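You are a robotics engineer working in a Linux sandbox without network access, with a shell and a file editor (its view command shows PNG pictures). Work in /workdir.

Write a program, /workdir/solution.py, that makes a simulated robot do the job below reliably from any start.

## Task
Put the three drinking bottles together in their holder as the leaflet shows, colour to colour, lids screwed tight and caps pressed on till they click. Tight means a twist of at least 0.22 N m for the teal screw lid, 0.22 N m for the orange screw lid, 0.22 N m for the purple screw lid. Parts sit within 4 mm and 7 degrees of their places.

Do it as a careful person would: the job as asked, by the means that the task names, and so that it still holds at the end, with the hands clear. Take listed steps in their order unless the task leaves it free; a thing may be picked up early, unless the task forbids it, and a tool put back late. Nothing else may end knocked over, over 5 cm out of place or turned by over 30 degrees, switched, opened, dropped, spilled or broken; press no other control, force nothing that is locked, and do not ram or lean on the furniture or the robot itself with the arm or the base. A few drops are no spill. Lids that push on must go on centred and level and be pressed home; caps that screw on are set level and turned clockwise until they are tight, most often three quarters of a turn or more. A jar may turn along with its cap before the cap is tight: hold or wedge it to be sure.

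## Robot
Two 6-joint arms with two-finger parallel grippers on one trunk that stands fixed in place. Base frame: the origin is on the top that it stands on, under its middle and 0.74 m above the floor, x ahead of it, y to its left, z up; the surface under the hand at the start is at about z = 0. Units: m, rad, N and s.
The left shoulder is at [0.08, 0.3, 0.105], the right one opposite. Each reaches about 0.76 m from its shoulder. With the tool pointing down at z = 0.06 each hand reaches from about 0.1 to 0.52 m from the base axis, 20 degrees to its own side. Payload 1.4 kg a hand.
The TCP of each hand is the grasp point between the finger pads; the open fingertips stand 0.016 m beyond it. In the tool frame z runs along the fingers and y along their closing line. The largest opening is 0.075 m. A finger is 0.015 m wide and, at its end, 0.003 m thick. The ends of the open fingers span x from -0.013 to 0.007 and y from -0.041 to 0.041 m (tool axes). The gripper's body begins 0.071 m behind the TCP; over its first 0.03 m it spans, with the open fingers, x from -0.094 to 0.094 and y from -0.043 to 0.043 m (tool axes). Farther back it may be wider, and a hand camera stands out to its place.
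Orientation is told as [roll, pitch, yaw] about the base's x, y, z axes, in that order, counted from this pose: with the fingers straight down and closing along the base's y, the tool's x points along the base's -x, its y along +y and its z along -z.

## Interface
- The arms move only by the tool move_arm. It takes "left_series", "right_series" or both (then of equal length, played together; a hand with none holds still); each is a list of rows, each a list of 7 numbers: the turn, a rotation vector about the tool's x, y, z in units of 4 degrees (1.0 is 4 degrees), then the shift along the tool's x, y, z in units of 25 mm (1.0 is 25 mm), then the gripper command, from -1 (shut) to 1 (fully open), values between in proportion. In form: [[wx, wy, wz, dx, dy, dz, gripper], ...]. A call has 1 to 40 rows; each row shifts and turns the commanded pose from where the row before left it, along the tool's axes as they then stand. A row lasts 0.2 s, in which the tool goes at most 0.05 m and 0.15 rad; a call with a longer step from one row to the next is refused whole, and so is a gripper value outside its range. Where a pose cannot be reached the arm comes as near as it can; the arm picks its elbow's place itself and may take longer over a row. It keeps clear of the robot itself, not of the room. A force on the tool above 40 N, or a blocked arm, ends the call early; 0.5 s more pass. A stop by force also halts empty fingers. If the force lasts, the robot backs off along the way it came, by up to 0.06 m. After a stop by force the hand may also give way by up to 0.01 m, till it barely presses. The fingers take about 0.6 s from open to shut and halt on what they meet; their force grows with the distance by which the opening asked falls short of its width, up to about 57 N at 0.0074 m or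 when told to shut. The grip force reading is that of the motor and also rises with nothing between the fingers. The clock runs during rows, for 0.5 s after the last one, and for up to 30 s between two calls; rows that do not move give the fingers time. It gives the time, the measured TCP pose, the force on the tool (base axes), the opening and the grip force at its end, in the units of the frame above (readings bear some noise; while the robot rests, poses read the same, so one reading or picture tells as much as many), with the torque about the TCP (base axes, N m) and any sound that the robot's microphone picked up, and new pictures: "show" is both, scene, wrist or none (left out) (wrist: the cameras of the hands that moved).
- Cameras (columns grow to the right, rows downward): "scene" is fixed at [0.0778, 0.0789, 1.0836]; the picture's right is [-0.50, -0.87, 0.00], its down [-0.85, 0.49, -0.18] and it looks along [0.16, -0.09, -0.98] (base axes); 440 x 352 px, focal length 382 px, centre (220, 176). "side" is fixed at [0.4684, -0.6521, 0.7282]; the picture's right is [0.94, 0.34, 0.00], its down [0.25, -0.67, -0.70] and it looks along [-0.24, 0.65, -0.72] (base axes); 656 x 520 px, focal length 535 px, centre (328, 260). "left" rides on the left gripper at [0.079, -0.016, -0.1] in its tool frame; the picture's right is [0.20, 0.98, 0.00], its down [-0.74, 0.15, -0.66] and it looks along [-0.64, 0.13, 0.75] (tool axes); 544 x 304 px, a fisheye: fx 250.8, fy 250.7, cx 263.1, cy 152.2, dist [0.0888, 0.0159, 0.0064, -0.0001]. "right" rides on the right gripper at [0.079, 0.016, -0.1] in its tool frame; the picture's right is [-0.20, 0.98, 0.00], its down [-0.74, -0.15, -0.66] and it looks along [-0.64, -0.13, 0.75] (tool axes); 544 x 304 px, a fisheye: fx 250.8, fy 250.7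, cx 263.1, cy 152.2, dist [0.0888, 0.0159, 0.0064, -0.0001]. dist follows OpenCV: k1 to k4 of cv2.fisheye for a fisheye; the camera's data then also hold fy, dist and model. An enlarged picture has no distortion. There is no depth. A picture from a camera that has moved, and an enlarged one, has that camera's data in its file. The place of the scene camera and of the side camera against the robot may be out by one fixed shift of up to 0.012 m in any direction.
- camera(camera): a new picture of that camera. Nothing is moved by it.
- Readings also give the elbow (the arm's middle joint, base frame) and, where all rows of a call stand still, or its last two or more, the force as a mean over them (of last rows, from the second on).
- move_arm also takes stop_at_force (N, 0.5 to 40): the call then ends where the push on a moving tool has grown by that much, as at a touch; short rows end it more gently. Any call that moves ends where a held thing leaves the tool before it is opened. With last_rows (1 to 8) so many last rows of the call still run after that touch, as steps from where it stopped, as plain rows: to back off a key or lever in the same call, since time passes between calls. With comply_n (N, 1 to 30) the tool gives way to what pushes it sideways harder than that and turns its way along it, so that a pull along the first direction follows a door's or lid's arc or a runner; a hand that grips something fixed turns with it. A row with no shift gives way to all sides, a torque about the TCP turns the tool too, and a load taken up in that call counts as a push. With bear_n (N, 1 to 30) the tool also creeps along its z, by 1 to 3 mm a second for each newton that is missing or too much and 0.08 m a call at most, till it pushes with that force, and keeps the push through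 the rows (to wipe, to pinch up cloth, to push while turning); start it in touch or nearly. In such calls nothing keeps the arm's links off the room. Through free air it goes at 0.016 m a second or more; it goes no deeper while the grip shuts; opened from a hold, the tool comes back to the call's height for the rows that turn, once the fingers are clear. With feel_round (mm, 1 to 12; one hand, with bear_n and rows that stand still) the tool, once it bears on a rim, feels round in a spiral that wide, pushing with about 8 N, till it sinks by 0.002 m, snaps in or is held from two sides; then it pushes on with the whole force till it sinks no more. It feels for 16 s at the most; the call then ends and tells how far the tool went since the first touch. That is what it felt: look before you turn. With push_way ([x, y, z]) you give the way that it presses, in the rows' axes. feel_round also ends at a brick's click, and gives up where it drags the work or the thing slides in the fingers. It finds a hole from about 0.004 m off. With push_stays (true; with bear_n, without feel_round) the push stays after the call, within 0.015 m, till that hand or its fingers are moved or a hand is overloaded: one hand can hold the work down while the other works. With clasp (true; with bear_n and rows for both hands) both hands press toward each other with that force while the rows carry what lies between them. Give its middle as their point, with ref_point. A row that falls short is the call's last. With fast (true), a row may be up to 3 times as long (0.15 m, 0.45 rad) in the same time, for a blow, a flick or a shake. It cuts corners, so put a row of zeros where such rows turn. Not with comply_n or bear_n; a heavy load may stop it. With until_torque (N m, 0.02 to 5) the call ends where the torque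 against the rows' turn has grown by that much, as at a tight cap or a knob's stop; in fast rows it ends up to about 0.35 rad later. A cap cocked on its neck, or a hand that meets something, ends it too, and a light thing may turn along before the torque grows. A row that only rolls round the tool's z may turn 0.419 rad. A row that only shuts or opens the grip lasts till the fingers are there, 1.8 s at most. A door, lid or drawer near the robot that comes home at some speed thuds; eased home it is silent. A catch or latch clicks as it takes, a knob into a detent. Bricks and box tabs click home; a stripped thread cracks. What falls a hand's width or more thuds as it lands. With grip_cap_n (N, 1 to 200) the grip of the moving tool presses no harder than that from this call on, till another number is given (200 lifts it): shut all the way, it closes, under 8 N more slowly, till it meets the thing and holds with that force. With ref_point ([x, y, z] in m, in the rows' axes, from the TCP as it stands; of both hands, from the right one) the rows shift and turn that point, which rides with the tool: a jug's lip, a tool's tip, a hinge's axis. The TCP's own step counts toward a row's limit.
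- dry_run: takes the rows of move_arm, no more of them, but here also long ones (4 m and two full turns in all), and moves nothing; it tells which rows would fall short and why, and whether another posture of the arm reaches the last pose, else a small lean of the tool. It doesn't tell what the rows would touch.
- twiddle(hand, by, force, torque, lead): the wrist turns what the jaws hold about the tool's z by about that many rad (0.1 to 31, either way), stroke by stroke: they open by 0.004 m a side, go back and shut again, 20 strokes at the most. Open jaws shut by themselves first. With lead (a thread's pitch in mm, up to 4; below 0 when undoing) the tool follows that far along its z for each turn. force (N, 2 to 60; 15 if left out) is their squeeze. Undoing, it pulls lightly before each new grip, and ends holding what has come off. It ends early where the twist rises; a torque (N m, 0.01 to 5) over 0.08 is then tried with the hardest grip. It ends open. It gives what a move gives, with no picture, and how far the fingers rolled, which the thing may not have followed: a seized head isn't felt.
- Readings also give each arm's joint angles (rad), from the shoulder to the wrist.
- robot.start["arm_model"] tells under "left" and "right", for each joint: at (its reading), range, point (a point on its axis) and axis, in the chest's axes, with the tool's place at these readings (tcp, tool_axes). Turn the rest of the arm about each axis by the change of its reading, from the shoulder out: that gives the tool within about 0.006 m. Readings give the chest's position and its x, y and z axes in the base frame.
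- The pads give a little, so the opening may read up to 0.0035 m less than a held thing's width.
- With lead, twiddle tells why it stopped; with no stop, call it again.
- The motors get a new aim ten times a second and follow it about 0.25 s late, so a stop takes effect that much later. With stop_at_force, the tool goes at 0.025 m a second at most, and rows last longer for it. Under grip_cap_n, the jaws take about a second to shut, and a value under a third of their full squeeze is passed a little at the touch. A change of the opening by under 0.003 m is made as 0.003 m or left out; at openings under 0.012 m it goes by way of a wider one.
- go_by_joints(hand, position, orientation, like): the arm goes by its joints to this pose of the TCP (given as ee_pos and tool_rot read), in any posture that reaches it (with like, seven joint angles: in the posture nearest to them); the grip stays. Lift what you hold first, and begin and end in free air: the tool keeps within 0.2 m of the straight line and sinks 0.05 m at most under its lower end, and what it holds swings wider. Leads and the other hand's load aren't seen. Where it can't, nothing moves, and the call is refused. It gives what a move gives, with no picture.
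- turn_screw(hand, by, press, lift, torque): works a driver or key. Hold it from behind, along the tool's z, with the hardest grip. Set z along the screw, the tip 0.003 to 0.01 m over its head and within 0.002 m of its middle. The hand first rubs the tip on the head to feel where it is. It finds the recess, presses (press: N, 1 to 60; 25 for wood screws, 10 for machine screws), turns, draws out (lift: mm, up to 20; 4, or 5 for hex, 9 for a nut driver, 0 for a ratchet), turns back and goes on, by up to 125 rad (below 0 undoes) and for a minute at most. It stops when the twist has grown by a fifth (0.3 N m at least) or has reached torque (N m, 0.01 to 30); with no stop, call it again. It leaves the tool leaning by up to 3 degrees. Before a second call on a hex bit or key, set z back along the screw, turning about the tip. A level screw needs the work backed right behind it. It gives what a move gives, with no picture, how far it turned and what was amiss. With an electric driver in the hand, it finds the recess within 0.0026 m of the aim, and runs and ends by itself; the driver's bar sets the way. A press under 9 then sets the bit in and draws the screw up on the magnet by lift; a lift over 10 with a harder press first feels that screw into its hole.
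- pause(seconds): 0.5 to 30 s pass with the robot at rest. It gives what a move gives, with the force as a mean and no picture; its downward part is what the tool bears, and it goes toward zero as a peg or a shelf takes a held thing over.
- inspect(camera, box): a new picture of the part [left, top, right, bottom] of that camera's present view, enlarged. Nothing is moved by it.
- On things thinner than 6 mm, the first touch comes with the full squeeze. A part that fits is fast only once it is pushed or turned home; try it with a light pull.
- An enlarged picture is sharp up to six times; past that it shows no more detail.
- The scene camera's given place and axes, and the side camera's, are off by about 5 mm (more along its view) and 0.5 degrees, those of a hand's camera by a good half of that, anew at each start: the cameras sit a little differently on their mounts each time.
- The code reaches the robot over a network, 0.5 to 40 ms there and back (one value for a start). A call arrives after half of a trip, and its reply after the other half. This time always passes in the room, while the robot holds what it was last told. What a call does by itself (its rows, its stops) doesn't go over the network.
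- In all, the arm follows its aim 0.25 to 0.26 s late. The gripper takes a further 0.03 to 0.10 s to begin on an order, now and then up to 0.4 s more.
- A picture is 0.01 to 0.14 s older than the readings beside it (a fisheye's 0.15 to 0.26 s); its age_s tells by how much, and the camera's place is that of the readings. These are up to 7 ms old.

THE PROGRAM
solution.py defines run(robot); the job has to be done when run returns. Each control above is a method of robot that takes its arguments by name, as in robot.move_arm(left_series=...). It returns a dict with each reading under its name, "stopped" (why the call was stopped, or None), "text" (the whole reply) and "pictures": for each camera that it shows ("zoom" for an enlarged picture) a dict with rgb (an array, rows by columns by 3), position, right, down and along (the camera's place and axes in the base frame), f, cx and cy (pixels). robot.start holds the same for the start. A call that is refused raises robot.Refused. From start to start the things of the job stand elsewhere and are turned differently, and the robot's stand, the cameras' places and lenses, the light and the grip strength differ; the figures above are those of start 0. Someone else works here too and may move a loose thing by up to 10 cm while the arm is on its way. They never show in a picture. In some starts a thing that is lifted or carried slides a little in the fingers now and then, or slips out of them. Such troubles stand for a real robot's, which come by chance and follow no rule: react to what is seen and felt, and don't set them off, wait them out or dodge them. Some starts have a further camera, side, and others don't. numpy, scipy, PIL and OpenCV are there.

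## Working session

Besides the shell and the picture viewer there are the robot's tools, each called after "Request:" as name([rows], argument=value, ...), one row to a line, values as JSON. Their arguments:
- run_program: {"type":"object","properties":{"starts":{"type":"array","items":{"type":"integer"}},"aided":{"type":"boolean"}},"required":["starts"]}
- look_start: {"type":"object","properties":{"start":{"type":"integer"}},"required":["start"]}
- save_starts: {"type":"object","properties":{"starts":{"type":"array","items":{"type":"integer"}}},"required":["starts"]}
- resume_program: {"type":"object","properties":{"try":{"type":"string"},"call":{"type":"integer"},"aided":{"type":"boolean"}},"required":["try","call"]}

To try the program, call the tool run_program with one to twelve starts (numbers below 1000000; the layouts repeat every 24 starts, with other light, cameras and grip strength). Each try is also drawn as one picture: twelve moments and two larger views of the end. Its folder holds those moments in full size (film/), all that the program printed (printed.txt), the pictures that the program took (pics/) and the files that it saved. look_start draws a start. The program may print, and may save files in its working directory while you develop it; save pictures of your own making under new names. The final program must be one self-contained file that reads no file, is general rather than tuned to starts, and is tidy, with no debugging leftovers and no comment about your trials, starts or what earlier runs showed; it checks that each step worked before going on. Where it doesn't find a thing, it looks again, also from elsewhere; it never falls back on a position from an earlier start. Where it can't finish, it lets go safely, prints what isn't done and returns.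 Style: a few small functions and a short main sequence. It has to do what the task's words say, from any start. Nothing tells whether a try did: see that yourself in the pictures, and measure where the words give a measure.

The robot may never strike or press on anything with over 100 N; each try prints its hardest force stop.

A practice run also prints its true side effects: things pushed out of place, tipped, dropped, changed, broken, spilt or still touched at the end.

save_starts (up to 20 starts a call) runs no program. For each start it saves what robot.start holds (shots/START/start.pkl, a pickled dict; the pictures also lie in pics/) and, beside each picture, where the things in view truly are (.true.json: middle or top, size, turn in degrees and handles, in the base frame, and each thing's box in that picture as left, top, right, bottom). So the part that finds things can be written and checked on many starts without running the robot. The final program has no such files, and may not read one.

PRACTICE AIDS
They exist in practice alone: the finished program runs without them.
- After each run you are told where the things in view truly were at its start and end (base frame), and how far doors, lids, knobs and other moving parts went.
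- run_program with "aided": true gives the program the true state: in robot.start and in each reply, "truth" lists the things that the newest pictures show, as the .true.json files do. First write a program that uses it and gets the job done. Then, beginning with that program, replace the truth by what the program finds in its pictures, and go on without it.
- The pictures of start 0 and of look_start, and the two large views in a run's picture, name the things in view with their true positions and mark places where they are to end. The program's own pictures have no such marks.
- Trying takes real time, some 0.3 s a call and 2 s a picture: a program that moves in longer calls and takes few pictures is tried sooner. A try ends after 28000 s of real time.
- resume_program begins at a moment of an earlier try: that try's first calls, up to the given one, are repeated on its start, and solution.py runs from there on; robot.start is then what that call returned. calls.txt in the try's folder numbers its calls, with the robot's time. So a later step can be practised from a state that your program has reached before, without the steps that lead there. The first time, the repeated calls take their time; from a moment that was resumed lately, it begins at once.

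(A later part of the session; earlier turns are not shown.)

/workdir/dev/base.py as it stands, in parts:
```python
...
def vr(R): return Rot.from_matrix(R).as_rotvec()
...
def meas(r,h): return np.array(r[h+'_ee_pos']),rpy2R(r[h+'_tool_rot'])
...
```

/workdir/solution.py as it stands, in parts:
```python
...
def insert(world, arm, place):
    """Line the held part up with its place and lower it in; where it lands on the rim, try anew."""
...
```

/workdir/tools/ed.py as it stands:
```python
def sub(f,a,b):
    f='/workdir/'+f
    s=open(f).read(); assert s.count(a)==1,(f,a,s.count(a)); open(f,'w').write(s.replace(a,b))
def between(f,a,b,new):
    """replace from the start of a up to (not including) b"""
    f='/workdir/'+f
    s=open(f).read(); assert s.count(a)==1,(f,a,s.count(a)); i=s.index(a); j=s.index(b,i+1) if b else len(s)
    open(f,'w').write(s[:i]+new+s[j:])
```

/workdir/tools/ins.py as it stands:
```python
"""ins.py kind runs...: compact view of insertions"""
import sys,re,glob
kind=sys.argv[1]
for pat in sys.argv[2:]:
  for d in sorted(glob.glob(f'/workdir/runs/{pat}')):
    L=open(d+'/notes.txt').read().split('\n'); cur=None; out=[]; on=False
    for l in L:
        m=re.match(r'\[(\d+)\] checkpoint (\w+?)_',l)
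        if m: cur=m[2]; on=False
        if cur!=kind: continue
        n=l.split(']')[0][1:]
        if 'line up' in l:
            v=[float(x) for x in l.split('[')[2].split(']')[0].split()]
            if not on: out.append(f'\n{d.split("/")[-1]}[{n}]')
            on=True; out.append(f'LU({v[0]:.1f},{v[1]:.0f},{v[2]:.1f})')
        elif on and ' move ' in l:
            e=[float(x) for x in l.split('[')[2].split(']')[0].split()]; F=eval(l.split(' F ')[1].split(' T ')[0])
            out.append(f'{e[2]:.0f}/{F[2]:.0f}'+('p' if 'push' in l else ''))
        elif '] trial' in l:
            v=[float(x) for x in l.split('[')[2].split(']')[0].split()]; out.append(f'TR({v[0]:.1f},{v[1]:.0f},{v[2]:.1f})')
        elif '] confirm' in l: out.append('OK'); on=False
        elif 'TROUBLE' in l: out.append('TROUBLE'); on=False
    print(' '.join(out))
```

```bash
cd /workdir; ls dev tools; grep -l restore dev/*.py; python tools/ins.py bottle '025_start38' '025_start32' '025_start30' '025_start27'; python tools/ins.py lid '025_start26'; grep -l feel_round dev/* 2>/dev/null
```

```text
dev:
__pycache__
base.py
cal.pkl
cal1.py
cal2.py
collect.py
dbg.py
e1.py
e2.py
e3.py
fit0.py
full.py
grip1.py
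harness.py
kin.py
kin0.py
lf.py
load.py
prof1.py
prof2.py
room1.py
room2.py
t_block.py
t_drift.py
t_find.py
t_first.py
t_grip.py
t_held.py
t_path.py
t_path2.py
t_plan.py
t_reach.py
t_self.py
t_self2.py
t_self3.py
t_self4.py
t_self5.py
t_self6.py
t_stiff.py
t_trials.py
t_unwrap.py
t_why.py
t_why2.py
t_x.py
vis0.py
x1.py
x10.py
x11.py
x2.py
x3.py
x4.py
x5.py
x6.py
x7.py
x8.py
x9.py

tools:
__pycache__
build.sh
conf.py
ed.py
ins.py
mont.py
sheet.py
tr.py
truth.py
dev/harness.py
dev/load.py
dev/t_drift.py
dev/t_path2.py
dev/x2.py
dev/x3.py
dev/x4.py
dev/x5.py
dev/x6.py
dev/x7.py
dev/x9.py

025_start38[43] LU(0.6,30,0.2) 2/-0 -0/-0 2/1 3/4 3/5 3/7 3/6 TR(0.5,24,0.1) -11/-2 -4/-3 0/1 -0/-1 LU(0.5,30,0.3) -0/1 1/-0 2/2 3/4 3/3 3/5 3/7 TR(0.7,24,0.3) -13/-3 -4/-3 1/-2 2/-1 LU(0.5,32,0.2) 1/-0 2/-0 -1/-1 2/3 3/3 3/6 3/4 3/5 TR(0.4,24,0.3) -8/1 LU(0.4,24,0.2) 3/4 3/6 3/7 3/8 3/8 TR(0.3,24,0.4) TROUBLE 
025_start38[115] LU(0.6,31,0.2) 1/-1 2/1 2/4 3/3 3/8 -10/-0 TR(1.7,13,1.1) -1/-1 0/0 2/0 1/2 8/9p 0/3p -0/-2 OK 
025_start38[161] LU(1.0,31,0.3) -2/-2 -0/-3 LU(0.5,32,0.2) 1/-1 2/1 -2/-0 -1/-0 1/-0 0/-1 TR(1.1,15,0.1) -0/-1 1/-0 1/0 -1/-1 -0/-1 7/1p 0/-0p 2/0 OK TROUBLE 
025_start38[227] LU(1.1,30,0.1) -2/-2 1/-2 2/-2 LU(0.8,33,0.2) 1/-0 -0/-1 0/-2 -0/-1 1/-1 0/-1 -1/-2 TR(1.4,14,0.3) -1/-2 2/-1 -0/-1 1/-0 2/0 9/4p 0/0p 2/-2 OK

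025_start32[33] LU(1.0,32,0.4) 2/-1 0/-1 0/-1 0/1 1/0 3/-0 3/2 3/4 3/6 TR(0.6,22,0.3) -8/0 -5/-2 -4/-0 LU(0.6,28,0.6) 0/0 -1/0 1/-0 -0/-0 TR(0.4,17,0.1) 2/-2 2/-2 -2/-0 1/1 0/-0 -0/-1 7/2p 0/-2p 1/-1 OK 
025_start32[94] LU(1.1,29,0.3) 0/-2 LU(0.5,33,0.1) 1/0 -1/-1 1/-0 1/0 3/2 3/3 3/4 3/4 TR(0.2,24,0.3) -6/0 -6/-2 LU(0.2,27,0.6) 1/0 2/-2 3/2 3/3 3/4 3/4 TR(0.4,24,0.2) -8/-0 LU(0.5,25,0.2) 3/2 3/5 3/7 2/9 3/9 3/10 TR(0.9,24,0.2) -8/5 -7/4 LU(0.3,25,0.9) 3/6 3/8 3/9 3/7 3/10 3/11 TR(0.1,24,0.2) TROUBLE 
025_start32[163] LU(1.2,31,0.2) -2/-1 -1/-2 -0/-2 1/-1 -1/0 LU(0.9,29,0.1) -1/-0 2/0 3/3 3/2 3/4 2/6 3/5 TR(0.8,23,0.4) -9/2 LU(0.5,24,0.5) 3/5 2/5 3/5 3/4 3/6 3/9 TR(0.8,24,0.3) -9/6 -14/-2 -2/-0 0/-1 -1/-4 LU(1.9,29,0.2) 1/-3 2/-1 LU(0.2,33,0.3) 1/0 -1/-0 1/0 1/0 0/0 -1/0 -0/0 TR(1.0,15,0.2) -2/-2 1/-1 0/-1 0/0 8/4p 0/-2p -1/-1 OK 
025_start32[246] LU(0.6,32,0.6) -0/-1 -0/-0 2/-2 1/2 -1/1 1/-1 TR(0.7,16,0.0) 0/-2 -0/-0 1/1 -1/-1 0/-0 8/3p 0/2p -1/-2 OK

025_start30[58] LU(0.6,33,0.5) 2/2 0/0 -0/-1 1/1 3/-1 3/-2 3/1 3/2 TR(0.6,24,0.1) -8/-1 -6/-0 -3/-1 0/-3 1/-2 LU(1.7,31,0.3) 4/-2 -1/1 LU(0.6,31,0.2) 1/0 2/-1 -1/0 1/-1 -4/0 TR(0.9,16,0.2) 2/-1 1/-1 0/-1 1/-1 -1/1 9/3p 0/1p -0/-0 OK 
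025_start30[124] LU(1.0,33,0.4) -0/-0 LU(0.3,33,0.3) 1/-0 0/0 0/-1 2/-0 1/2 3/2 3/3 2/4 3/4 TR(0.6,23,0.7) -10/-1 LU(0.6,23,0.6) 3/3 3/4 3/3 3/2 3/2 TR(0.3,23,0.7) -10/1 LU(0.5,23,0.6) 3/4 3/6 2/7 3/5 3/7 3/6 TR(0.8,22,1.8) -10/4 -9/-1 LU(0.4,23,0.7) 4/3 3/1 3/3 3/3 3/5 TR(0.2,23,0.2) TROUBLE 
025_start30[190] LU(0.9,30,0.2) 1/0 -0/0 0/-0 -0/-0 1/-1 1/-1 TR(0.5,16,0.2) 0/-0 1/-0 0/1 1/0 -2/1 7/6p 0/-1p -2/0 OK 
025_start30[237] LU(0.6,33,0.1) 4/-2 -0/-2 1/1 -3/-1 -2/-1 1/-0 TR(0.7,15,0.2) -2/-1 2/-1 2/-2 3/-1 -0/-1 -1/0 7/4p 0/0p 3/3 OK

025_start27[42] LU(0.5,31,0.2) 1/-2 1/-1 0/0 2/-2 2/2 2/2 3/3 2/-0 TR(1.2,23,0.7) -10/-4 LU(1.0,23,0.8) -4/-3 -2/-2 2/-2 1/-2 LU(0.8,31,0.3) 1/-0 2/-2 2/0 -1/0 3/1 3/4 3/3 3/3 TR(1.0,23,0.2) -5/-0 LU(0.9,28,0.1) -3/-1 -6/-0 TR(1.7,13,1.1) -2/-1 1/-1 2/-1 1/-0 6/4p 0/1p -0/-3 OK 
025_start27[119] LU(0.4,30,0.1) 0/-0 0/-1 1/-1 2/-2 0/0 -0/0 TR(0.7,16,0.3) -1/-1 1/0 -0/-1 1/-1 7/4p 0/-1p -2/-1 OK 
025_start27[196] LU(2.6,34,1.2) 1/2 2/2 2/4 3/4 3/3 LU(1.5,33,0.8) -0/4 1/2 1/4 2/6 2/6 LU(1.8,32,0.7) -1/4 -0/5 1/4 1/6 LU(1.2,32,0.2) -1/4 -0/4 LU(0.7,32,0.3) 3/5 3/5 3/6 3/7 3/7 TR(1.3,31,0.8) -2/6 -1/6 -5/5 -4/5 -3/4 LU(3.2,27,0.8) -6/2 -5/2 -3/0 -2/0 -1/3 LU(3.6,26,1.9) -8/0 -6/-2 -4/-1 0/-2 1/0 LU(3.6,32,1.6) -2/-1 -1/-0 -0/-1 LU(1.6,32,0.1) 2/-1 1/0 1/1 LU(0.8,33,0.4) 3/1 3/4 3/3 3/3 3/1 TR(1.5,33,0.3) 0/3 1/2 2/5 3/4 3/4 LU(1.6,33,0.5) -0/2 1/5 1/4 2/6 3/5 LU(1.7,33,0.5) 0/6 0/4 1/6 2/6 2/7 LU(1.5,33,0.5) -0/4 0/5 1/6 2/6 LU(1.2,33,0.3) -0/6 0/6 1/7 2/5 LU(1.3,33,0.5) 3/7 3/8 3/9 3/10 3/11 TR(1.3,32,0.5) -1/10 -0/9 0/8 1/9 2/9 LU(1.0,32,0.1) -1/10 -0/9 1/9 LU(0.9,32,0.2) 3/11 3/11 3/11 3/11 3/12 TR(0.7,32,0.5) TROUBLE 
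025_start27[345] LU(0.0,30,0.2) 2/-2 3/1 2/-1 3/-0 0/-0 3/3 3/3 TR(1.8,26,0.4) -7/0 -5/-1 -1/-2 LU(0.0,31,0.3) 3/1 2/2 3/-0 3/2 3/1 2/4 TR(1.6,29,0.4) -4/0 -2/-0 LU(0.4,31,0.6) 3/2 1/-0 3/2 2/2 3/2 2/3 3/5 TR(2.6,25,0.6) -7/2 -6/1 -4/-1 -4/2 -3/-2 LU(1.9,28,1.2) -5/-3 1/-3 1/0 1/-0 2/1 LU(1.8,35,1.3) 1/-2 2/-1 1/-1 2/-1 2/1 LU(2.5,32,0.4) -1/-1 -0/-1 1/-0 2/2 2/2 LU(2.2,32,0.3) -1/1 -0/-0 0/1 1/1 2/3 LU(1.9,32,0.3) 3/2 3/2 3/4 3/4 3/5 TR(2.4,31,0.6) TROUBLE 
025_start27[471] LU(4.1,31,0.2) -1/-2 LU(4.6,32,0.3) -2/-0 -2/-0 -0/-1 -0/-4 1/0 LU(3.7,31,0.1) 4/-1 -0/-1 0/0 -0/-0 LU(5.2,30,0.3) -5/-0 0/-2 LU(5.0,33,0.1) 5/-1 -1/-1 1/-1 1/1 3/-2 3/0 3/-1 TR(7.0,26,0.7) -6/-1 -5/-2 -1/1 -1/-1 0/-1 LU(2.4,30,0.1) 1/-2 2/-2 LU(3.2,34,0.5) 1/-2 -3/-0 -2/-1 LU(0.9,29,0.3) -0/-2 2/0 0/-0 2/1 -1/-1 1/-1 TR(2.3,15,0.6) -4/-0 3/-2 -0/-1 1/-1 6/3p 0/0p 2/2 OK

025_start26[368] LU(0.1,28,0.6) -0/1 LU(0.3,21,0.3) 2/0 -1/-0 3/-1 1/4 -2/-1 TR(0.2,8,0.1) 5/4p 0/-1p -2/-1 OK OK 
025_start26[495] LU(2.2,28,0.5) -1/-1 0/-4 0/-0 LU(0.7,19,0.1) -0/0 1/1 -1/0 1/0 TR(0.2,9,0.1) 5/1p 0/-4p 2/-0 OK OK 
025_start26[622] LU(0.4,32,0.1) -6/2 1/-3 2/2 LU(0.4,21,0.3) 1/-2 2/1 -1/2 3/3 3/4 3/6 2/2 3/6 TR(0.6,14,0.3) -7/5 -7/0 -6/0 1/2 0/1 LU(0.9,17,0.1) 0/-2 LU(0.8,21,0.2) 2/0 -0/-1 -0/0 3/3 3/3 3/3 3/0 3/0 TR(0.9,14,0.7) -7/0 LU(0.6,13,1.1) 3/5 3/2 3/3 3/2 3/6 TR(0.9,13,0.3) -7/2 LU(0.5,13,1.0) 3/5 3/6 3/7 3/8 3/9 TR(0.8,13,0.2) TROUBLE 
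025_start26[695] LU(2.7,28,0.8) 1/1 LU(0.6,32,0.4) 0/1 LU(0.7,21,0.3) 0/-0 1/2 2/1 3/-2 3/4 3/2 3/2 3/7 TR(0.4,14,0.3) -7/0 LU(0.3,14,0.5) 3/5 4/6 3/3 3/4 3/10 TR(0.4,13,0.6) -7/2 -10/-1 -9/-4 -2/-1 4/-4 LU(5.8,13,4.3) 1/2 -2/-3 -2/1 -1/-1 0/-1 LU(0.1,10,0.1) 3/0 -0/-0 TR(0.2,9,0.1) -1/-1p -2/1p TROUBLE OK
```

```bash
cd /workdir; sed -n '/^\[43\]/,/^\[60\]/p' runs/025_start38/notes.txt | cut -c1-200; sed -n '/^\[622\]/,/^\[640\]/p' runs/025_start26/notes.txt | cut -c1-200; cat dev/x9.py dev/base.py; sed -n 50,54p runs/025_start38/calls.txt | cut -c1-200
```

```text
[43]   see scene H:56 oB:none
[43] line up [ 0.6146 29.6686  0.1734]
[44]   move left 1 err [ 0.7 -0.1  1.7] [ 0.1 -0.  -0. ] F [0.5, -1.3, -0.4] T [0.03, 0.02, 0.05] w 0.0557  
[45]   move left 1 err [-0.2  0.1 -0.1] [-0.  0. -0.] F [0.3, -1.0, -0.4] T [0.05, 0.09, 0.03] w 0.0557  
[46]   move left 1 err [-0.2  0.4  2.1] [-0.1 -0.1  0. ] F [0.7, -1.4, 0.6] T [0.04, 0.03, 0.02] w 0.0557  
[47]   move left 1 err [-0.3  0.2  2.9] [-0.1 -0.1  0. ] F [1.7, -0.3, 3.8] T [0.02, 0.06, -0.02] w 0.0557  
[48]   move left 1 err [-0.4  0.2  2.8] [-0.2 -0.2  0. ] F [-0.4, 0.2, 5.3] T [0.05, 0.08, 0.0] w 0.0557  
[49]   move left 1 err [-0.3  0.3  2.9] [-0.2 -0.2  0. ] F [0.1, 0.3, 6.9] T [0.05, 0.17, 0.0] w 0.0557  
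[50]   move left 1 err [-0.6 -0.2  2.8] [-0.2 -0.2 -0.1] F [-2.4, 1.8, 6.3] T [-0.02, 0.12, 0.01] w 0.0557  
[51]   see hand H:63 oB:82 S:44
[52]   see scene H:57 oB:none
[52] trial [ 0.4904 24.0377  0.1156] [('teal drinking bottle', [0.428, 0.398, 0.065], -90.0, 0), ('orange drinking bottle', [0.351, 0.107, 0.087], -60.0, 0), ('purple drinking bottle', [0.464, 0.586, 
[53]   move left 1 err [ -0.8   0.6 -11.2] [0.5 0.6 0. ] F [-2.5, 1.6, -1.5] T [-0.01, 0.03, 0.03] w 0.0557  
[54]   move left 1 err [ 0.9 -1.1 -3.7] [ 0.3  0.3 -0.1] F [-2.2, 1.3, -2.8] T [0.01, 0.0, -0.04] w 0.0557  
[55]   move left 1 err [ 1.5 -1.2  0.5] [ 0.1 -0.2 -0. ] F [4.8, -2.6, 1.3] T [0.02, 0.11, -0.05] w 0.0557  
[56]   move left 1 err [ 0.3  0.4 -0.2] [-0.1  0.3 -0.1] F [0.5, -0.7, -0.7] T [0.06, 0.06, 0.0] w 0.0557  
[57]   see hand H:61 oB:81 S:44
[58]   see scene H:56 oB:none
[58] line up [ 0.4956 30.4152  0.2636]
[59]   move left 1 err [-1.3  0.2 -0.4] [-0.4 -0.3  0. ] F [2.8, -2.2, 0.8] T [0.01, 0.11, -0.03] w 0.0557  
[60]   move left 1 err [-0.1  1.1  1.4] [-0.2 -0.   0. ] F [-1.3, -0.1, -0.5] T [0.02, 0.02, -0.02] w 0.0557  
[622]   see scene H:51 oB:none tL:62 oL:none
[622] line up [ 0.4285 32.1928  0.1085]
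[623]   move right 1 err [ 0.9  0.8 -5.9] [-0.3  0.4  0. ] F [2.8, 4.4, 1.8] T [-0.02, 0.05, 0.02] w 0.0554  
[624]   move right 1 err [-0.8  0.5  1.1] [ 0.4 -0.4  0.1] F [-0.8, -1.1, -3.4] T [0.04, -0.04, 0.01] w 0.0554  
[625]   move right 1 err [-0.5 -0.3  1.9] [ 0.2 -0.2 -0.1] F [2.1, 2.0, 2.0] T [-0.02, -0.01, 0.02] w 0.0554  
[626]   see hand H:58 oB:84 K:65 tL:71 oL:77 pL:63 U:54
[627]   see scene H:48 oB:none tL:63 oL:none
[627] line up [ 0.3702 20.8593  0.2571]
[628]   move right 1 err [-0.3 -0.9  0.6] [-0.1  0.1  0. ] F [-2.0, -3.4, -2.3] T [0.04, -0.02, 0.02] w 0.0554  
[629]   move right 1 err [0.6 0.7 1.7] [ 0.1 -0.1  0. ] F [0.8, -1.4, 1.4] T [-0.05, 0.0, -0.01] w 0.0554  
[630]   move right 1 err [ 0.3  0.4 -0.6] [-0.1  0.1 -0. ] F [0.5, 1.4, 2.3] T [-0.05, 0.05, -0.01] w 0.0554  
[631]   move right 1 err [0.2 0.1 3.1] [ 0.3 -0.2 -0.1] F [1.5, 1.8, 2.9] T [-0.03, 0.08, 0.02] w 0.0554  
[632]   move right 1 err [ 0.3 -0.2  3.1] [ 0.5 -0.4 -0.1] F [2.6, 1.3, 4.5] T [-0.14, 0.1, 0.0] w 0.0554  
[633]   move right 1 err [ 1.3 -0.8  2.8] [ 0.3 -0.2  0.1] F [3.1, 4.5, 5.8] T [-0.11, 0.05, -0.02] w 0.0554  
[634]   move right 1 err [-0.8  0.7  2.5] [ 0.2 -0.2  0.2] F [-1.6, -1.8, 2.0] T [-0.05, 0.03, 0.02] w 0.0554  
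[635]   move right 1 err [-0.4  0.3  3.2] [ 0.4 -0.3 -0. ] F [0.8, 1.1, 5.5] T [-0.17, 0.13, 0.01] w 0.0554  
[636]   see hand H:59 oB:84 tL:71 oL:78 pL:73 U:55
[637]   see scene H:43 oB:none tL:65 oL:none
[637] trial [ 0.5901 13.5889  0.326 ] [('teal screw lid', [0.351, 0.144, 0.128], 156.0, 0), ('orange screw lid', [0.351, 0.057, 0.142], -135.0, 0), ('purple screw lid', [0.35, -0.027, 0.128], 170.0, 0
[638]   move right 1 err [ 1.8 -0.2 -6.8] [-0.4  0.4 -0.2] F [2.0, 3.2, 5.1] T [-0.04, 0.09, -0.04] w 0.0554  
[639]   move right 1 err [-0.9  0.4 -6.7] [-0.9  0.6  0.2] F [-0.2, 0.5, 0.1] T [0.01, -0.02, 0.02] w 0.0554  
[640]   move right 1 err [-0.7  0.1 -5.9] [-0.7  0.8 -0. ] F [1.6, 2.8, 0.5] T [-0.01, -0.01, -0.02] w 0.0554  
def bring(world, part, seat, local):
    goal = seat.pose() @ local
    costs = functools.partial(seat_costs, world, part, goal)
    t0 = time.time()
    cost, arm, grip, turn = plan_move(world, part, part.pose(), costs)
    note('plan', part.name, cost, arm.name, grip[:3, 2:].T.ravel(), time.time() - t0)
    pick(world, arm, part, turn @ grip)
    bring_over(world, arm, goal, costs(arm, inv(part.local)[None]), SEATS[part.kind].clear + .03)
    insert(world, arm, seat, local)
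    return arm
def run(robot):
    global CAP_PUSH
    CAP_PUSH = 20
    robot = start_dev(robot)
    try:
        world, = restore('/workdir/runs/018_start5/ck_straw.pkl')
        lid = world.parts['lid'][0]
        part = world.parts['cap'][0]; local = slide(Z, .029)
        arm = bring(world, part, lid, local)
        checkpoint(world, 'cap', arm, part)
        for f in (5, 9, 13, 17, 21, 25):
            arm.press(f); watch(world, arm, lid); note(f, misfit(part, lid.pose() @ local), truth_of('teal dust', 'teal screw'))
        let_go(arm, local, lid); world.look_at(arm, [part, lid]); note(part.local[:3, 2:].T)
    finally:
        end_dev()
import numpy as np, cv2, time, pickle, os
from scipy.spatial.transform import Rotation as Rot
np.set_printoptions(precision=4,suppress=True,linewidth=200)
DOWN=np.diag([-1.,1,-1])
def rv(v): return Rot.from_rotvec(v).as_matrix()
def vr(R): return Rot.from_matrix(R).as_rotvec()
def rpy2R(a): return Rot.from_euler('xyz',a).as_matrix()@DOWN
def R2rpy(R): return Rot.from_matrix(R@DOWN).as_euler('xyz')
class Rec:
    def __init__(s,robot):
        s.r=robot; s.start=robot.start; s.log=[('start',{},robot.start,0)]; s.Refused=robot.Refused; s.last=dict(robot.start)
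    def __getattr__(s,n):
        def f(**k):
            t=time.time(); r=getattr(s.r,n)(**k); s.log.append((n,k,r,time.time()-t))
            if 'clock' in r: s.last.update(r)
            return r
        return f
    def save(s): pickle.dump(s.log,open('log.pkl','wb'))
def meas(r,h): return np.array(r[h+'_ee_pos']),rpy2R(r[h+'_tool_rot'])
def rows(p0,R0,p1,R1,g,step=0.03,turn=0.12):
    w=vr(R0.T@R1); n=max(1,int(np.ceil(max(np.linalg.norm(p1-p0)/step,np.linalg.norm(w)/turn))))
    out=[];R=R0
    for i in range(n):
        out.append([*(w/n/np.radians(4)),*(R.T@(p1-p0)/n/0.025),g]); R=R@rv(w/n)
    return [[float(x) for x in r] for r in out]
class Arm:
    def __init__(s,robot,h):
        s.r=robot;s.h=h;s.p,s.R=meas(robot.start,h);s.g=1
    def go(s,p=None,R=None,g=None,still=0,step=0.03,quiet=False,**k):
        p=s.p if p is None else np.array(p,float);R=s.R if R is None else R
        if g is not None:s.g=g
        rr=rows(s.p,s.R,p,R,s.g,step)+[[0,0,0,0,0,0,s.g]]*still
        while rr:
            r=s.r.move_arm(**{s.h+'_series':rr[:40]},**k); rr=rr[40:]
        s.p,s.R=p,R
        mp,mR=meas(r,s.h)
        if not quiet: print(s.h,'t',r['clock'],'cmd',p,'err',(mp-p)*1000,np.degrees(vr(mR@R.T)).round(2),'F',r[s.h+'_wrist_force'],'w',r[s.h+'_grip_width'],r['stopped'],round(s.r.log[-1][3],2))
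        return r
def pitchyaw(pitch,yaw,roll=0):
    return rv([0,0,np.radians(yaw)])@rv([0,-np.radians(pitch),0])@DOWN@rv([0,0,np.radians(roll)])
50 87.2 s move_arm
51 87.3 s inspect
52 87.9 s inspect
53 89.1 s move_arm
54 90.0 s move_arm
```

```bash
cd /workdir; cat > dev/x12.py <<'E'
import sys
sys.path[:0]=['/workdir/dev']
from base import *
def run(robot):
    r=robot.start
    h=min(('left','right'),key=lambda h:r[h+'_grip_width'] if r[h+'_finger_force']>10 else 9)
    def show(tag,r):
        p,R=meas(r,h); print(tag,r['clock'],((p-p0)*1000).round(1),np.degrees(vr(R@R0.T)).round(1),r[h+'_wrist_force'],r['stopped'],[l for l in r['text'].split('\n') if not l.startswith(('clock','left','right','chest'))],flush=True)
    def truth():
        t=robot.camera(camera='scene')['truth']; print([(x['name'],x['centre'],x['yaw'],x['tilt']) for x in t if 'orange' in x['name'] or 'holder' in x['name']])
    p0,R0=meas(r,h); show('start',r); truth()
    still=[[0,0,0,0,0,0,-1]]
    r=robot.move_arm(**{h+'_series':still*2},bear_n=6,feel_round=4,push_way=(R0.T@[0,0,-1]).tolist()); show('feel',r); truth()
    r=robot.move_arm(**{h+'_series':still*2}); show('still',r)
    for k in range(6):
        p,R=meas(r,h)
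        r=robot.move_arm(**{h+'_series':[[0,0,0,*(R.T@[0,0,.003]/.025).tolist(),-1]]+still}); show('up3',r)
    truth()
E
cp dev/x12.py solution.py
```

```text
(no output)
```

Request:
resume_program(try="025_start38", call=48, aided=true)

```text
start 38: the program ran to its end; ended at 109 s after 11 calls; force stops 0; side effects: drink bottle orange is still touched; picture: runs/026_start38/film.png
truly, at the start (base frame, m): teal drinking bottle middle [0.428, 0.398, 0.065], turned -90.0 degrees; white fruit basket middle [0.182, 0.509, 0.037], turned -168.0 degrees; white straw middle [0.46, -0.106, 0.083], turned -90.0 degrees; orange drinking bottle middle [0.501, 0.507, 0.065], turned -3.0 degrees; white fruit basket middle [0.247, 0.388, 0.045], turned -77.0 degrees; white straw middle [0.46, -0.182, 0.083], turned -90.0 degrees; purple drinking bottle middle [0.463, 0.587, 0.028], turned -105.0 degrees; white fruit basket middle [0.436, 0.301, 0.045], turned -56.0 degrees; white straw middle [0.461, -0.259, 0.083], turned -90.0 degrees; teal screw lid middle [0.375, -0.307, 0.024], turned 140.0 degrees; teal dust cap middle [0.129, -0.228, 0.018], turned -180.0 degrees; orange screw lid middle [0.373, -0.092, 0.026], turned -118.0 degrees; orange dust cap middle [0.147, -0.14, 0.018], turned 98.0 degrees; purple screw lid middle [0.344, -0.207, 0.026], turned -173.0 degrees; purple dust cap middle [0.272, -0.231, 0.026], turned 94.0 degrees; grey straw board middle [0.368, -0.182, 0.027], turned -90.0 degrees
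truly, at the end (base frame, m): teal drinking bottle middle [0.428, 0.398, 0.065], turned -90.0 degrees; white fruit basket middle [0.182, 0.509, 0.037], turned -168.0 degrees; white straw middle [0.46, -0.106, 0.083], turned -90.0 degrees; orange drinking bottle middle [0.351, 0.105, 0.087], turned -59.0 degrees; white fruit basket middle [0.247, 0.388, 0.045], turned -77.0 degrees; white straw middle [0.46, -0.182, 0.083], turned -90.0 degrees; purple drinking bottle middle [0.464, 0.586, 0.029], turned 165.0 degrees; white fruit basket middle [0.436, 0.301, 0.045], turned -56.0 degrees; white straw middle [0.461, -0.259, 0.083], turned -90.0 degrees; teal screw lid middle [0.375, -0.307, 0.024], turned 140.0 degrees; teal dust cap middle [0.129, -0.228, 0.018], turned -180.0 degrees; orange screw lid middle [0.373, -0.092, 0.026], turned -118.0 degrees; orange dust cap middle [0.147, -0.14, 0.018], turned 98.0 degrees; purple screw lid middle [0.344, -0.207, 0.026], turned -173.0 degrees; purple dust cap middle [0.272, -0.231, 0.026], turned 94.0 degrees; wooden bottle holder middle [0.341, 0.108, 0.017], turned -90.0 degrees
start 85.4 [0. 0. 0.] [0. 0. 0.] [-0.7, 0.0, 4.4] None []
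[('orange drinking bottle', [0.351, 0.107, 0.087], -60.0, 0), ('orange screw lid', [0.373, -0.092, 0.026], -118.0, 0), ('orange dust cap', [0.147, -0.14, 0.018], 98.0, 0), ('wooden bottle holder', [0.34, 0.108, 0.017], -90.0, 0)]
feel 102.3 [-1.4 -3.1  0. ] [ 0.5 -0.8  0.3] [0.6, 1.4, 8.8] None ['the left tool went since the first touch: [-0.0005, -0.001, 0.0]']
[('orange drinking bottle', [0.351, 0.106, 0.087], -59.0, 1), ('orange screw lid', [0.373, -0.092, 0.026], -118.0, 0), ('orange dust cap', [0.147, -0.14, 0.018], 98.0, 0), ('wooden bottle holder', [0.341, 0.108, 0.017], -90.0, 0)]
still 103.3 [-1.2 -2.7 -0.1] [ 0.5 -0.8  0.3] [-2.7, 1.8, 7.9] None []
up3 104.2 [-0.7 -2.9 -9.2] [1.  0.2 0.4] [-0.9, 0.0, -0.3] None []
up3 105.2 [-0.7 -3.  -9.2] [1.  0.2 0.4] [-2.4, 0.8, -2.7] None []
up3 106.1 [-0.5 -3.3 -6.9] [1.  0.3 0.4] [-1.2, 1.0, -1.7] None []
up3 107.0 [-0.4 -3.3 -4.3] [1.1 0.3 0.4] [-1.5, -0.3, -1.0] None []
up3 108.0 [-0.1 -3.1 -1.8] [1.1 0.3 0.4] [-2.2, 1.4, -2.4] None []
up3 108.9 [-0.7 -3.8  0.6] [1.1 0.3 0.2] [-2.5, 2.1, -4.8] None []
[('orange drinking bottle', [0.351, 0.105, 0.087], -59.0, 1), ('orange screw lid', [0.373, -0.092, 0.026], -118.0, 0), ('orange dust cap', [0.147, -0.14, 0.018], 98.0, 0), ('wooden bottle holder', [0.341, 0.108, 0.017], -90.0, 0)]
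```

```bash
cd /workdir; cat > dev/x12.py <<'E'
import sys
sys.path[:0]=['/workdir/dev']
from base import *
def run(robot):
    r=robot.start
    h=min(('left','right'),key=lambda h:r[h+'_grip_width'] if r[h+'_finger_force']>10 else 9)
    def show(tag,r):
        p,R=meas(r,h); print(tag,((p-p0)*1000).round(1),np.degrees(vr(R@R0.T)).round(1),r[h+'_wrist_force'],r['stopped'] or '',flush=True)
    def truth():
        t=robot.camera(camera='scene')['truth']; print([(x['centre'],x['yaw'],x['tilt']) for x in t if 'holder' in x['name']])
    p0,R0=meas(r,h); show('start',r); truth()
    def go(pts):
        d=np.diff(np.vstack([np.zeros(3),pts]),axis=0)
        return robot.move_arm(**{h+'_series':[[0,0,0,*(R0.T@x/.025).tolist(),-1] for x in d]})
    show('up',go([[0,0,.002]]))
    for rad in (.002,.003,.004,.006,.008):
        a=np.linspace(0,2*np.pi,9)
        pts=np.c_[rad*np.cos(a),rad*np.sin(a),0*a]
        show(rad,go(np.vstack([pts,[0,0,0]])))
    truth()
E
cp dev/x12.py solution.py; for s in "32 94 104" "30 124 135" "32 163 172"; do set -- $s; sed -n "/^\[$2\]/,/^\[$3\]/p" runs/025_start$1/notes.txt | grep move | cut -c1-100; echo; done
```

```text
[95]   move left 1 err [-0.1 -0.5  0.2] [-0.   0.1  0.1] F [-0.8, 0.1, -1.9] T [0.03, -0.01, 0.01] w
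[98]   move left 1 err [-0.3 -1.9  1.4] [-0.1 -0.4 -0.2] F [5.9, -5.3, 0.5] T [0.02, 0.12, -0.04] w 
[99]   move left 1 err [ 0.1  1.1 -0.9] [0.  0.2 0.3] F [0.2, -0.7, -1.0] T [0.04, 0.02, 0.01] w 0.0
[100]   move left 1 err [-0.   0.1  1.3] [-0.2  0.  -0.1] F [0.3, -0.9, -0.4] T [0.05, -0.03, 0.01] 
[101]   move left 1 err [-0.1  0.1  1. ] [-0.2  0.  -0. ] F [0.8, -0.8, 0.2] T [0.06, -0.01, -0.02] 
[102]   move left 1 err [-0.4  0.   2.8] [-0.1 -0.1  0. ] F [1.1, -1.4, 2.3] T [0.04, 0.11, -0.05] w
[103]   move left 1 err [-0.   0.4  2.9] [-0.1 -0.1  0.2] F [-0.2, 0.7, 2.9] T [0.03, 0.04, 0.0] w 0
[104]   move left 1 err [-0.2  0.5  2.8] [-0.3 -0.2  0. ] F [-1.0, -0.4, 4.3] T [0.06, 0.08, -0.03] 

[125]   move left 1 err [-0.2  0.1 -0. ] [ 0.1 -0.2 -0.1] F [1.2, -2.3, -0.4] T [0.04, -0.04, -0.03]
[128]   move left 1 err [ 0.3 -0.5  1.4] [-0.2 -0.2 -0. ] F [1.1, 0.2, -0.4] T [0.02, 0.01, 0.02] w 
[129]   move left 1 err [-1.3 -1.   0.3] [-0.3  0.1 -0.1] F [3.7, -2.7, 0.1] T [-0.05, 0.03, -0.02] 
[130]   move left 1 err [0.2 0.5 0.3] [-0.3  0.3  0.1] F [0.3, -0.9, -1.3] T [-0.01, 0.0, 0.04] w 0.
[131]   move left 1 err [1.1 0.2 2. ] [ 0.  -0.3 -0. ] F [0.1, -0.5, -0.1] T [0.06, 0.02, -0.02] w 0
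[132]   move left 1 err [0.  0.3 1.3] [-0.1 -0.2  0. ] F [0.9, -0.2, 2.0] T [0.14, 0.03, 0.0] w 0.05
[133]   move left 1 err [0.1 0.2 2.9] [-0.1 -0.2  0. ] F [2.8, -0.9, 2.3] T [0.14, 0.07, 0.01] w 0.0
[134]   move left 1 err [ 0.1 -0.1  2.7] [-0.1 -0.2  0. ] F [1.1, -0.8, 3.0] T [0.1, 0.12, -0.02] w 
[135]   move left 1 err [ 0.5 -1.   2.5] [-0.3 -0.3  0. ] F [-0.5, 0.7, 3.6] T [0.19, 0.06, 0.02] w 

[164]   move left 1 err [ 0.5 -0.2 -1.6] [-0.  -0.2  0.1] F [-0.7, 0.4, -1.4] T [0.0, -0.01, 0.0] w 
[165]   move left 1 err [-0.8 -0.4 -1.2] [-0.1  0.2 -0. ] F [-1.4, 1.1, -2.4] T [0.0, -0.01, 0.02] w
[166]   move left 1 err [ 0.4 -0.7 -0.1] [-0.2  0.2  0. ] F [-1.5, 1.6, -2.3] T [0.02, -0.01, 0.0] w
[167]   move left 1 err [ 0.2 -0.9  0.8] [ 0.1 -0.1  0.1] F [-0.4, 0.3, -0.9] T [0.03, 0.03, -0.03] 
[168]   move left 1 err [ 0.  -0.4 -0.8] [-0.   0.1 -0.3] F [-0.2, -0.1, 0.0] T [0.02, 0.03, 0.0] w 
[171]   move left 1 err [-0.4  0.  -0.6] [-0.1  0.1 -0. ] F [-0.1, -0.9, -0.4] T [-0.02, 0.0, 0.06] 
[172]   move left 1 err [-0.2 -0.   1.8] [-0.1  0.  -0. ] F [1.3, -0.4, 0.0] T [0.03, 0.02, 0.03] w 
```

Request:
resume_program(try="025_start38", call=48, aided=true)

```text
start 38: the program ran to its end; ended at 99 s after 8 calls; force stops 0; side effects: drink bottle orange is still touched; picture: runs/027_start38/film.png
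truly, at the start (base frame, m): teal drinking bottle middle [0.428, 0.398, 0.065], turned -90.0 degrees; white fruit basket middle [0.182, 0.509, 0.037], turned -168.0 degrees; white straw middle [0.46, -0.106, 0.083], turned -90.0 degrees; orange drinking bottle middle [0.501, 0.507, 0.065], turned -3.0 degrees; white fruit basket middle [0.247, 0.388, 0.045], turned -77.0 degrees; white straw middle [0.46, -0.182, 0.083], turned -90.0 degrees; purple drinking bottle middle [0.463, 0.587, 0.028], turned -105.0 degrees; white fruit basket middle [0.436, 0.301, 0.045], turned -56.0 degrees; white straw middle [0.461, -0.259, 0.083], turned -90.0 degrees; teal screw lid middle [0.375, -0.307, 0.024], turned 140.0 degrees; teal dust cap middle [0.129, -0.228, 0.018], turned -180.0 degrees; orange screw lid middle [0.373, -0.092, 0.026], turned -118.0 degrees; orange dust cap middle [0.147, -0.14, 0.018], turned 98.0 degrees; purple screw lid middle [0.344, -0.207, 0.026], turned -173.0 degrees; purple dust cap middle [0.272, -0.231, 0.026], turned 94.0 degrees; grey straw board middle [0.368, -0.182, 0.027], turned -90.0 degrees
truly, at the end (base frame, m): teal drinking bottle middle [0.428, 0.398, 0.065], turned -90.0 degrees; white fruit basket middle [0.182, 0.509, 0.037], turned -168.0 degrees; white straw middle [0.46, -0.106, 0.083], turned -90.0 degrees; orange drinking bottle middle [0.352, 0.107, 0.087], turned -60.0 degrees; white fruit basket middle [0.247, 0.388, 0.045], turned -77.0 degrees; white straw middle [0.46, -0.182, 0.083], turned -90.0 degrees; purple drinking bottle middle [0.464, 0.586, 0.029], turned 165.0 degrees; white fruit basket middle [0.436, 0.301, 0.045], turned -56.0 degrees; white straw middle [0.461, -0.259, 0.083], turned -90.0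 degrees; teal screw lid middle [0.375, -0.307, 0.024], turned 140.0 degrees; teal dust cap middle [0.129, -0.228, 0.018], turned -180.0 degrees; orange screw lid middle [0.373, -0.092, 0.026], turned -118.0 degrees; orange dust cap middle [0.147, -0.14, 0.018], turned 98.0 degrees; purple screw lid middle [0.344, -0.207, 0.026], turned -173.0 degrees; purple dust cap middle [0.272, -0.231, 0.026], turned 94.0 degrees; wooden bottle holder middle [0.34, 0.108, 0.017], turned -90.0 degrees
start [0. 0. 0.] [0. 0. 0.] [-0.7, 0.0, 4.4] 
[([0.34, 0.108, 0.017], -90.0, 0)]
up [0.1 0.1 0. ] [0. 0. 0.] [-1.2, -0.5, 3.8] 
0.002 [-0.4 -0.5  0.1] [-0.  -0.  -0.2] [-0.4, 0.6, 1.8] 
0.003 [-0.1 -0.4  0.1] [ 0.1  0.  -0. ] [-0.4, -0.1, 3.5] 
0.004 [0.5 0.  0.2] [0.2 0.1 0.1] [0.2, -0.9, 4.0] 
0.006 [-0.1 -1.1  0.1] [ 0.2  0.3 -0. ] [3.8, -1.4, 4.3] 
0.008 [ 0.3 -0.2  0.1] [-0.   0.3 -0.1] [1.8, -0.6, 2.8] 
[([0.34, 0.108, 0.017], -90.0, 0)]
```

```bash
cd /workdir; python - <<'E'
import sys; sys.path.insert(0,'tools')
from ed import *
between('dev/x12.py',"    show('up'",None,'''    show('up',go([[0,0,.004]]))
    for rad in (.002,.003,.004,.006):
        a=np.repeat(np.arange(8)*np.pi/4,4)
        pts=np.c_[rad*np.cos(a),rad*np.sin(a),np.tile([.005,.005,-.003,-.003],8)]
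        show(rad,go(np.vstack([pts,[0,0,0]])))
    truth()
''')
E
cp dev/x12.py solution.py
```

```text
(no output)
```

Request:
resume_program(try="025_start38", call=48)

```text
start 38: the program crashed; ended at 85 s after 1 calls; force stops 0; side effects: drink bottle orange is still touched; picture: runs/028_start38/film.png
truly, at the start (base frame, m): teal drinking bottle middle [0.428, 0.398, 0.065], turned -90.0 degrees; white fruit basket middle [0.182, 0.509, 0.037], turned -168.0 degrees; white straw middle [0.46, -0.106, 0.083], turned -90.0 degrees; orange drinking bottle middle [0.501, 0.507, 0.065], turned -3.0 degrees; white fruit basket middle [0.247, 0.388, 0.045], turned -77.0 degrees; white straw middle [0.46, -0.182, 0.083], turned -90.0 degrees; purple drinking bottle middle [0.463, 0.587, 0.028], turned -105.0 degrees; white fruit basket middle [0.436, 0.301, 0.045], turned -56.0 degrees; white straw middle [0.461, -0.259, 0.083], turned -90.0 degrees; teal screw lid middle [0.375, -0.307, 0.024], turned 140.0 degrees; teal dust cap middle [0.129, -0.228, 0.018], turned -180.0 degrees; orange screw lid middle [0.373, -0.092, 0.026], turned -118.0 degrees; orange dust cap middle [0.147, -0.14, 0.018], turned 98.0 degrees; purple screw lid middle [0.344, -0.207, 0.026], turned -173.0 degrees; purple dust cap middle [0.272, -0.231, 0.026], turned 94.0 degrees; grey straw board middle [0.368, -0.182, 0.027], turned -90.0 degrees
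truly, at the end (base frame, m): teal drinking bottle middle [0.428, 0.398, 0.065], turned -90.0 degrees; white fruit basket middle [0.182, 0.509, 0.037], turned -168.0 degrees; white straw middle [0.46, -0.106, 0.083], turned -90.0 degrees; orange drinking bottle middle [0.351, 0.107, 0.087], turned -60.0 degrees; white fruit basket middle [0.247, 0.388, 0.045], turned -77.0 degrees; white straw middle [0.46, -0.182, 0.083], turned -90.0 degrees; purple drinking bottle middle [0.464, 0.586, 0.029], turned 165.0 degrees; white fruit basket middle [0.436, 0.301, 0.045], turned -56.0 degrees; white straw middle [0.461, -0.259, 0.083], turned -90.0 degrees; teal screw lid middle [0.375, -0.307, 0.024], turned 140.0 degrees; teal dust cap middle [0.129, -0.228, 0.018], turned -180.0 degrees; orange screw lid middle [0.373, -0.092, 0.026], turned -118.0 degrees; orange dust cap middle [0.147, -0.14, 0.018], turned 98.0 degrees; purple screw lid middle [0.344, -0.207, 0.026], turned -173.0 degrees; purple dust cap middle [0.272, -0.231, 0.026], turned 94.0 degrees; wooden bottle holder middle [0.34, 0.108, 0.017], turned -90.0 degrees
start [0. 0. 0.] [0. 0. 0.] [-0.7, 0.0, 4.4] 
Traceback (most recent call last):
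  File "solution.py", line 11, in run
    p0,R0=meas(r,h); show('start',r); truth()
                                      ~~~~~^^
  File "solution.py", line 10, in truth
    t=robot.camera(camera='scene')['truth']; print([(x['centre'],x['yaw'],x['tilt']) for x in t if 'holder' in x['name']])
      ~~~~~~~~~~~~~~~~~~~~~~~~~~~~^^^^^^^^^
KeyError: 'truth'
```

Request:
resume_program(try="025_start38", call=48, aided=true)

```text
start 38: the program ran to its end; ended at 115 s after 7 calls; force stops 0; side effects: drink bottle orange is still touched; picture: runs/029_start38/film.png
truly, at the start (base frame, m): teal drinking bottle middle [0.428, 0.398, 0.065], turned -90.0 degrees; white fruit basket middle [0.182, 0.509, 0.037], turned -168.0 degrees; white straw middle [0.46, -0.106, 0.083], turned -90.0 degrees; orange drinking bottle middle [0.501, 0.507, 0.065], turned -3.0 degrees; white fruit basket middle [0.247, 0.388, 0.045], turned -77.0 degrees; white straw middle [0.46, -0.182, 0.083], turned -90.0 degrees; purple drinking bottle middle [0.463, 0.587, 0.028], turned -105.0 degrees; white fruit basket middle [0.436, 0.301, 0.045], turned -56.0 degrees; white straw middle [0.461, -0.259, 0.083], turned -90.0 degrees; teal screw lid middle [0.375, -0.307, 0.024], turned 140.0 degrees; teal dust cap middle [0.129, -0.228, 0.018], turned -180.0 degrees; orange screw lid middle [0.373, -0.092, 0.026], turned -118.0 degrees; orange dust cap middle [0.147, -0.14, 0.018], turned 98.0 degrees; purple screw lid middle [0.344, -0.207, 0.026], turned -173.0 degrees; purple dust cap middle [0.272, -0.231, 0.026], turned 94.0 degrees; grey straw board middle [0.368, -0.182, 0.027], turned -90.0 degrees
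truly, at the end (base frame, m): teal drinking bottle middle [0.428, 0.398, 0.065], turned -90.0 degrees; white fruit basket middle [0.182, 0.509, 0.037], turned -168.0 degrees; white straw middle [0.46, -0.106, 0.083], turned -90.0 degrees; orange drinking bottle middle [0.35, 0.107, 0.08], turned -59.0 degrees; white fruit basket middle [0.247, 0.388, 0.045], turned -77.0 degrees; white straw middle [0.46, -0.182, 0.083], turned -90.0 degrees; purple drinking bottle middle [0.464, 0.586, 0.029], turned 165.0 degrees; white fruit basket middle [0.436, 0.301, 0.045], turned -56.0 degrees; white straw middle [0.461, -0.259, 0.083], turned -90.0 degrees; teal screw lid middle [0.375, -0.307, 0.024], turned 140.0 degrees; teal dust cap middle [0.129, -0.228, 0.018], turned -180.0 degrees; orange screw lid middle [0.373, -0.092, 0.026], turned -118.0 degrees; orange dust cap middle [0.147, -0.14, 0.018], turned 98.0 degrees; purple screw lid middle [0.344, -0.207, 0.026], turned -173.0 degrees; purple dust cap middle [0.272, -0.231, 0.026], turned 94.0 degrees; wooden bottle holder middle [0.34, 0.108, 0.017], turned -90.0 degrees
start [0. 0. 0.] [0. 0. 0.] [-0.7, 0.0, 4.4] 
[([0.34, 0.108, 0.017], -90.0, 0)]
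up [0.1 0.1 0.1] [0. 0. 0.] [-1.8, -0.1, 2.0] 
0.002 [ 0.  -0.5 -6.2] [0.4 0.7 0.1] [1.7, -1.8, -1.0] 
0.003 [ 0.  -0.2 -7.2] [0.8 0.9 0.1] [-2.7, 0.0, -3.0] 
0.004 [ 0.4 -0.8 -7.5] [ 0.6  0.7 -0. ] [4.6, -3.2, -0.8] 
0.006 [-0.5  0.2 -7. ] [0.8 0.8 0.2] [2.4, -1.5, -0.3] 
[([0.34, 0.108, 0.017], -90.0, 0)]
```

```bash
cd /workdir; python - <<'E'
import cv2,numpy as np,glob
ims=[]
for s in (0,1,2,3,4,5):
    f=glob.glob(f'shots/{s}/pics/*left.png')[0]; im=cv2.imread(f); ims.append(im)
m=np.vstack([np.hstack(ims[i:i+2]) for i in (0,2,4)])
cv2.imwrite('view/m.png',cv2.resize(m,None,fx=1.3,fy=1.3,interpolation=cv2.INTER_CUBIC))
E
cat dev/dbg.py | head -60; ls shots | head -50
```

```text
import numpy as np,cv2
def short(t): return (t.colour[0] if t.colour else '')+{'bottle':'B','basket':'K','lid':'L','straw':'S','cap':'C','cup':'U','holder':'H','leaflet':'F','sleeve':'V','next workplace':'N'}[t.kind]
def nearest(t,T):
    c=[np.array(x['centre']) for x in T if x['name'].split()[-1]==t.kind and (not t.colour or x['name'].startswith(t.colour))]
    return min(((t.middle()-x)*1000 for x in c),key=np.linalg.norm) if c else None
def report(w,T):
    s=''
    for t in w.things:
        f=getattr(t,'fit',None)
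        if not t.found: s+=f' {short(t)}:--';continue
        e=nearest(t,T)
        if f or e is not None and np.linalg.norm(e)>15: s+=f' {short(t)}:'+(f'{f.quality*100:.0f}' if f else '')+('' if e is None else f'/{np.linalg.norm(e):.0f}')
    return s
def overlay(v,sc=1,things=None):
    im=cv2.resize(v.rgb[:,:,::-1],None,fx=sc,fy=sc,interpolation=cv2.INTER_CUBIC)
    for t in things or v.world.things:
        if not t.found: continue
        P,u,n,g,seen=v.outline(t,t.pose(),max(.001,5/sc*v.pixel_size(t.middle())))
        for p in u[seen]: cv2.circle(im,tuple(((p+.5)*sc*16-8).astype(int)),13,(0,0,255) if t.colour!='orange' else (255,0,0),-1,cv2.LINE_AA,4)
        if seen.any(): cv2.putText(im,short(t),tuple((u[seen].min(0)*sc).astype(int)),0,.45,(0,255,255),1)
    return im
0
1
10
11
12
13
14
15
16
17
18
19
2
20
21
23
3
4
5
6
7
8
9
```

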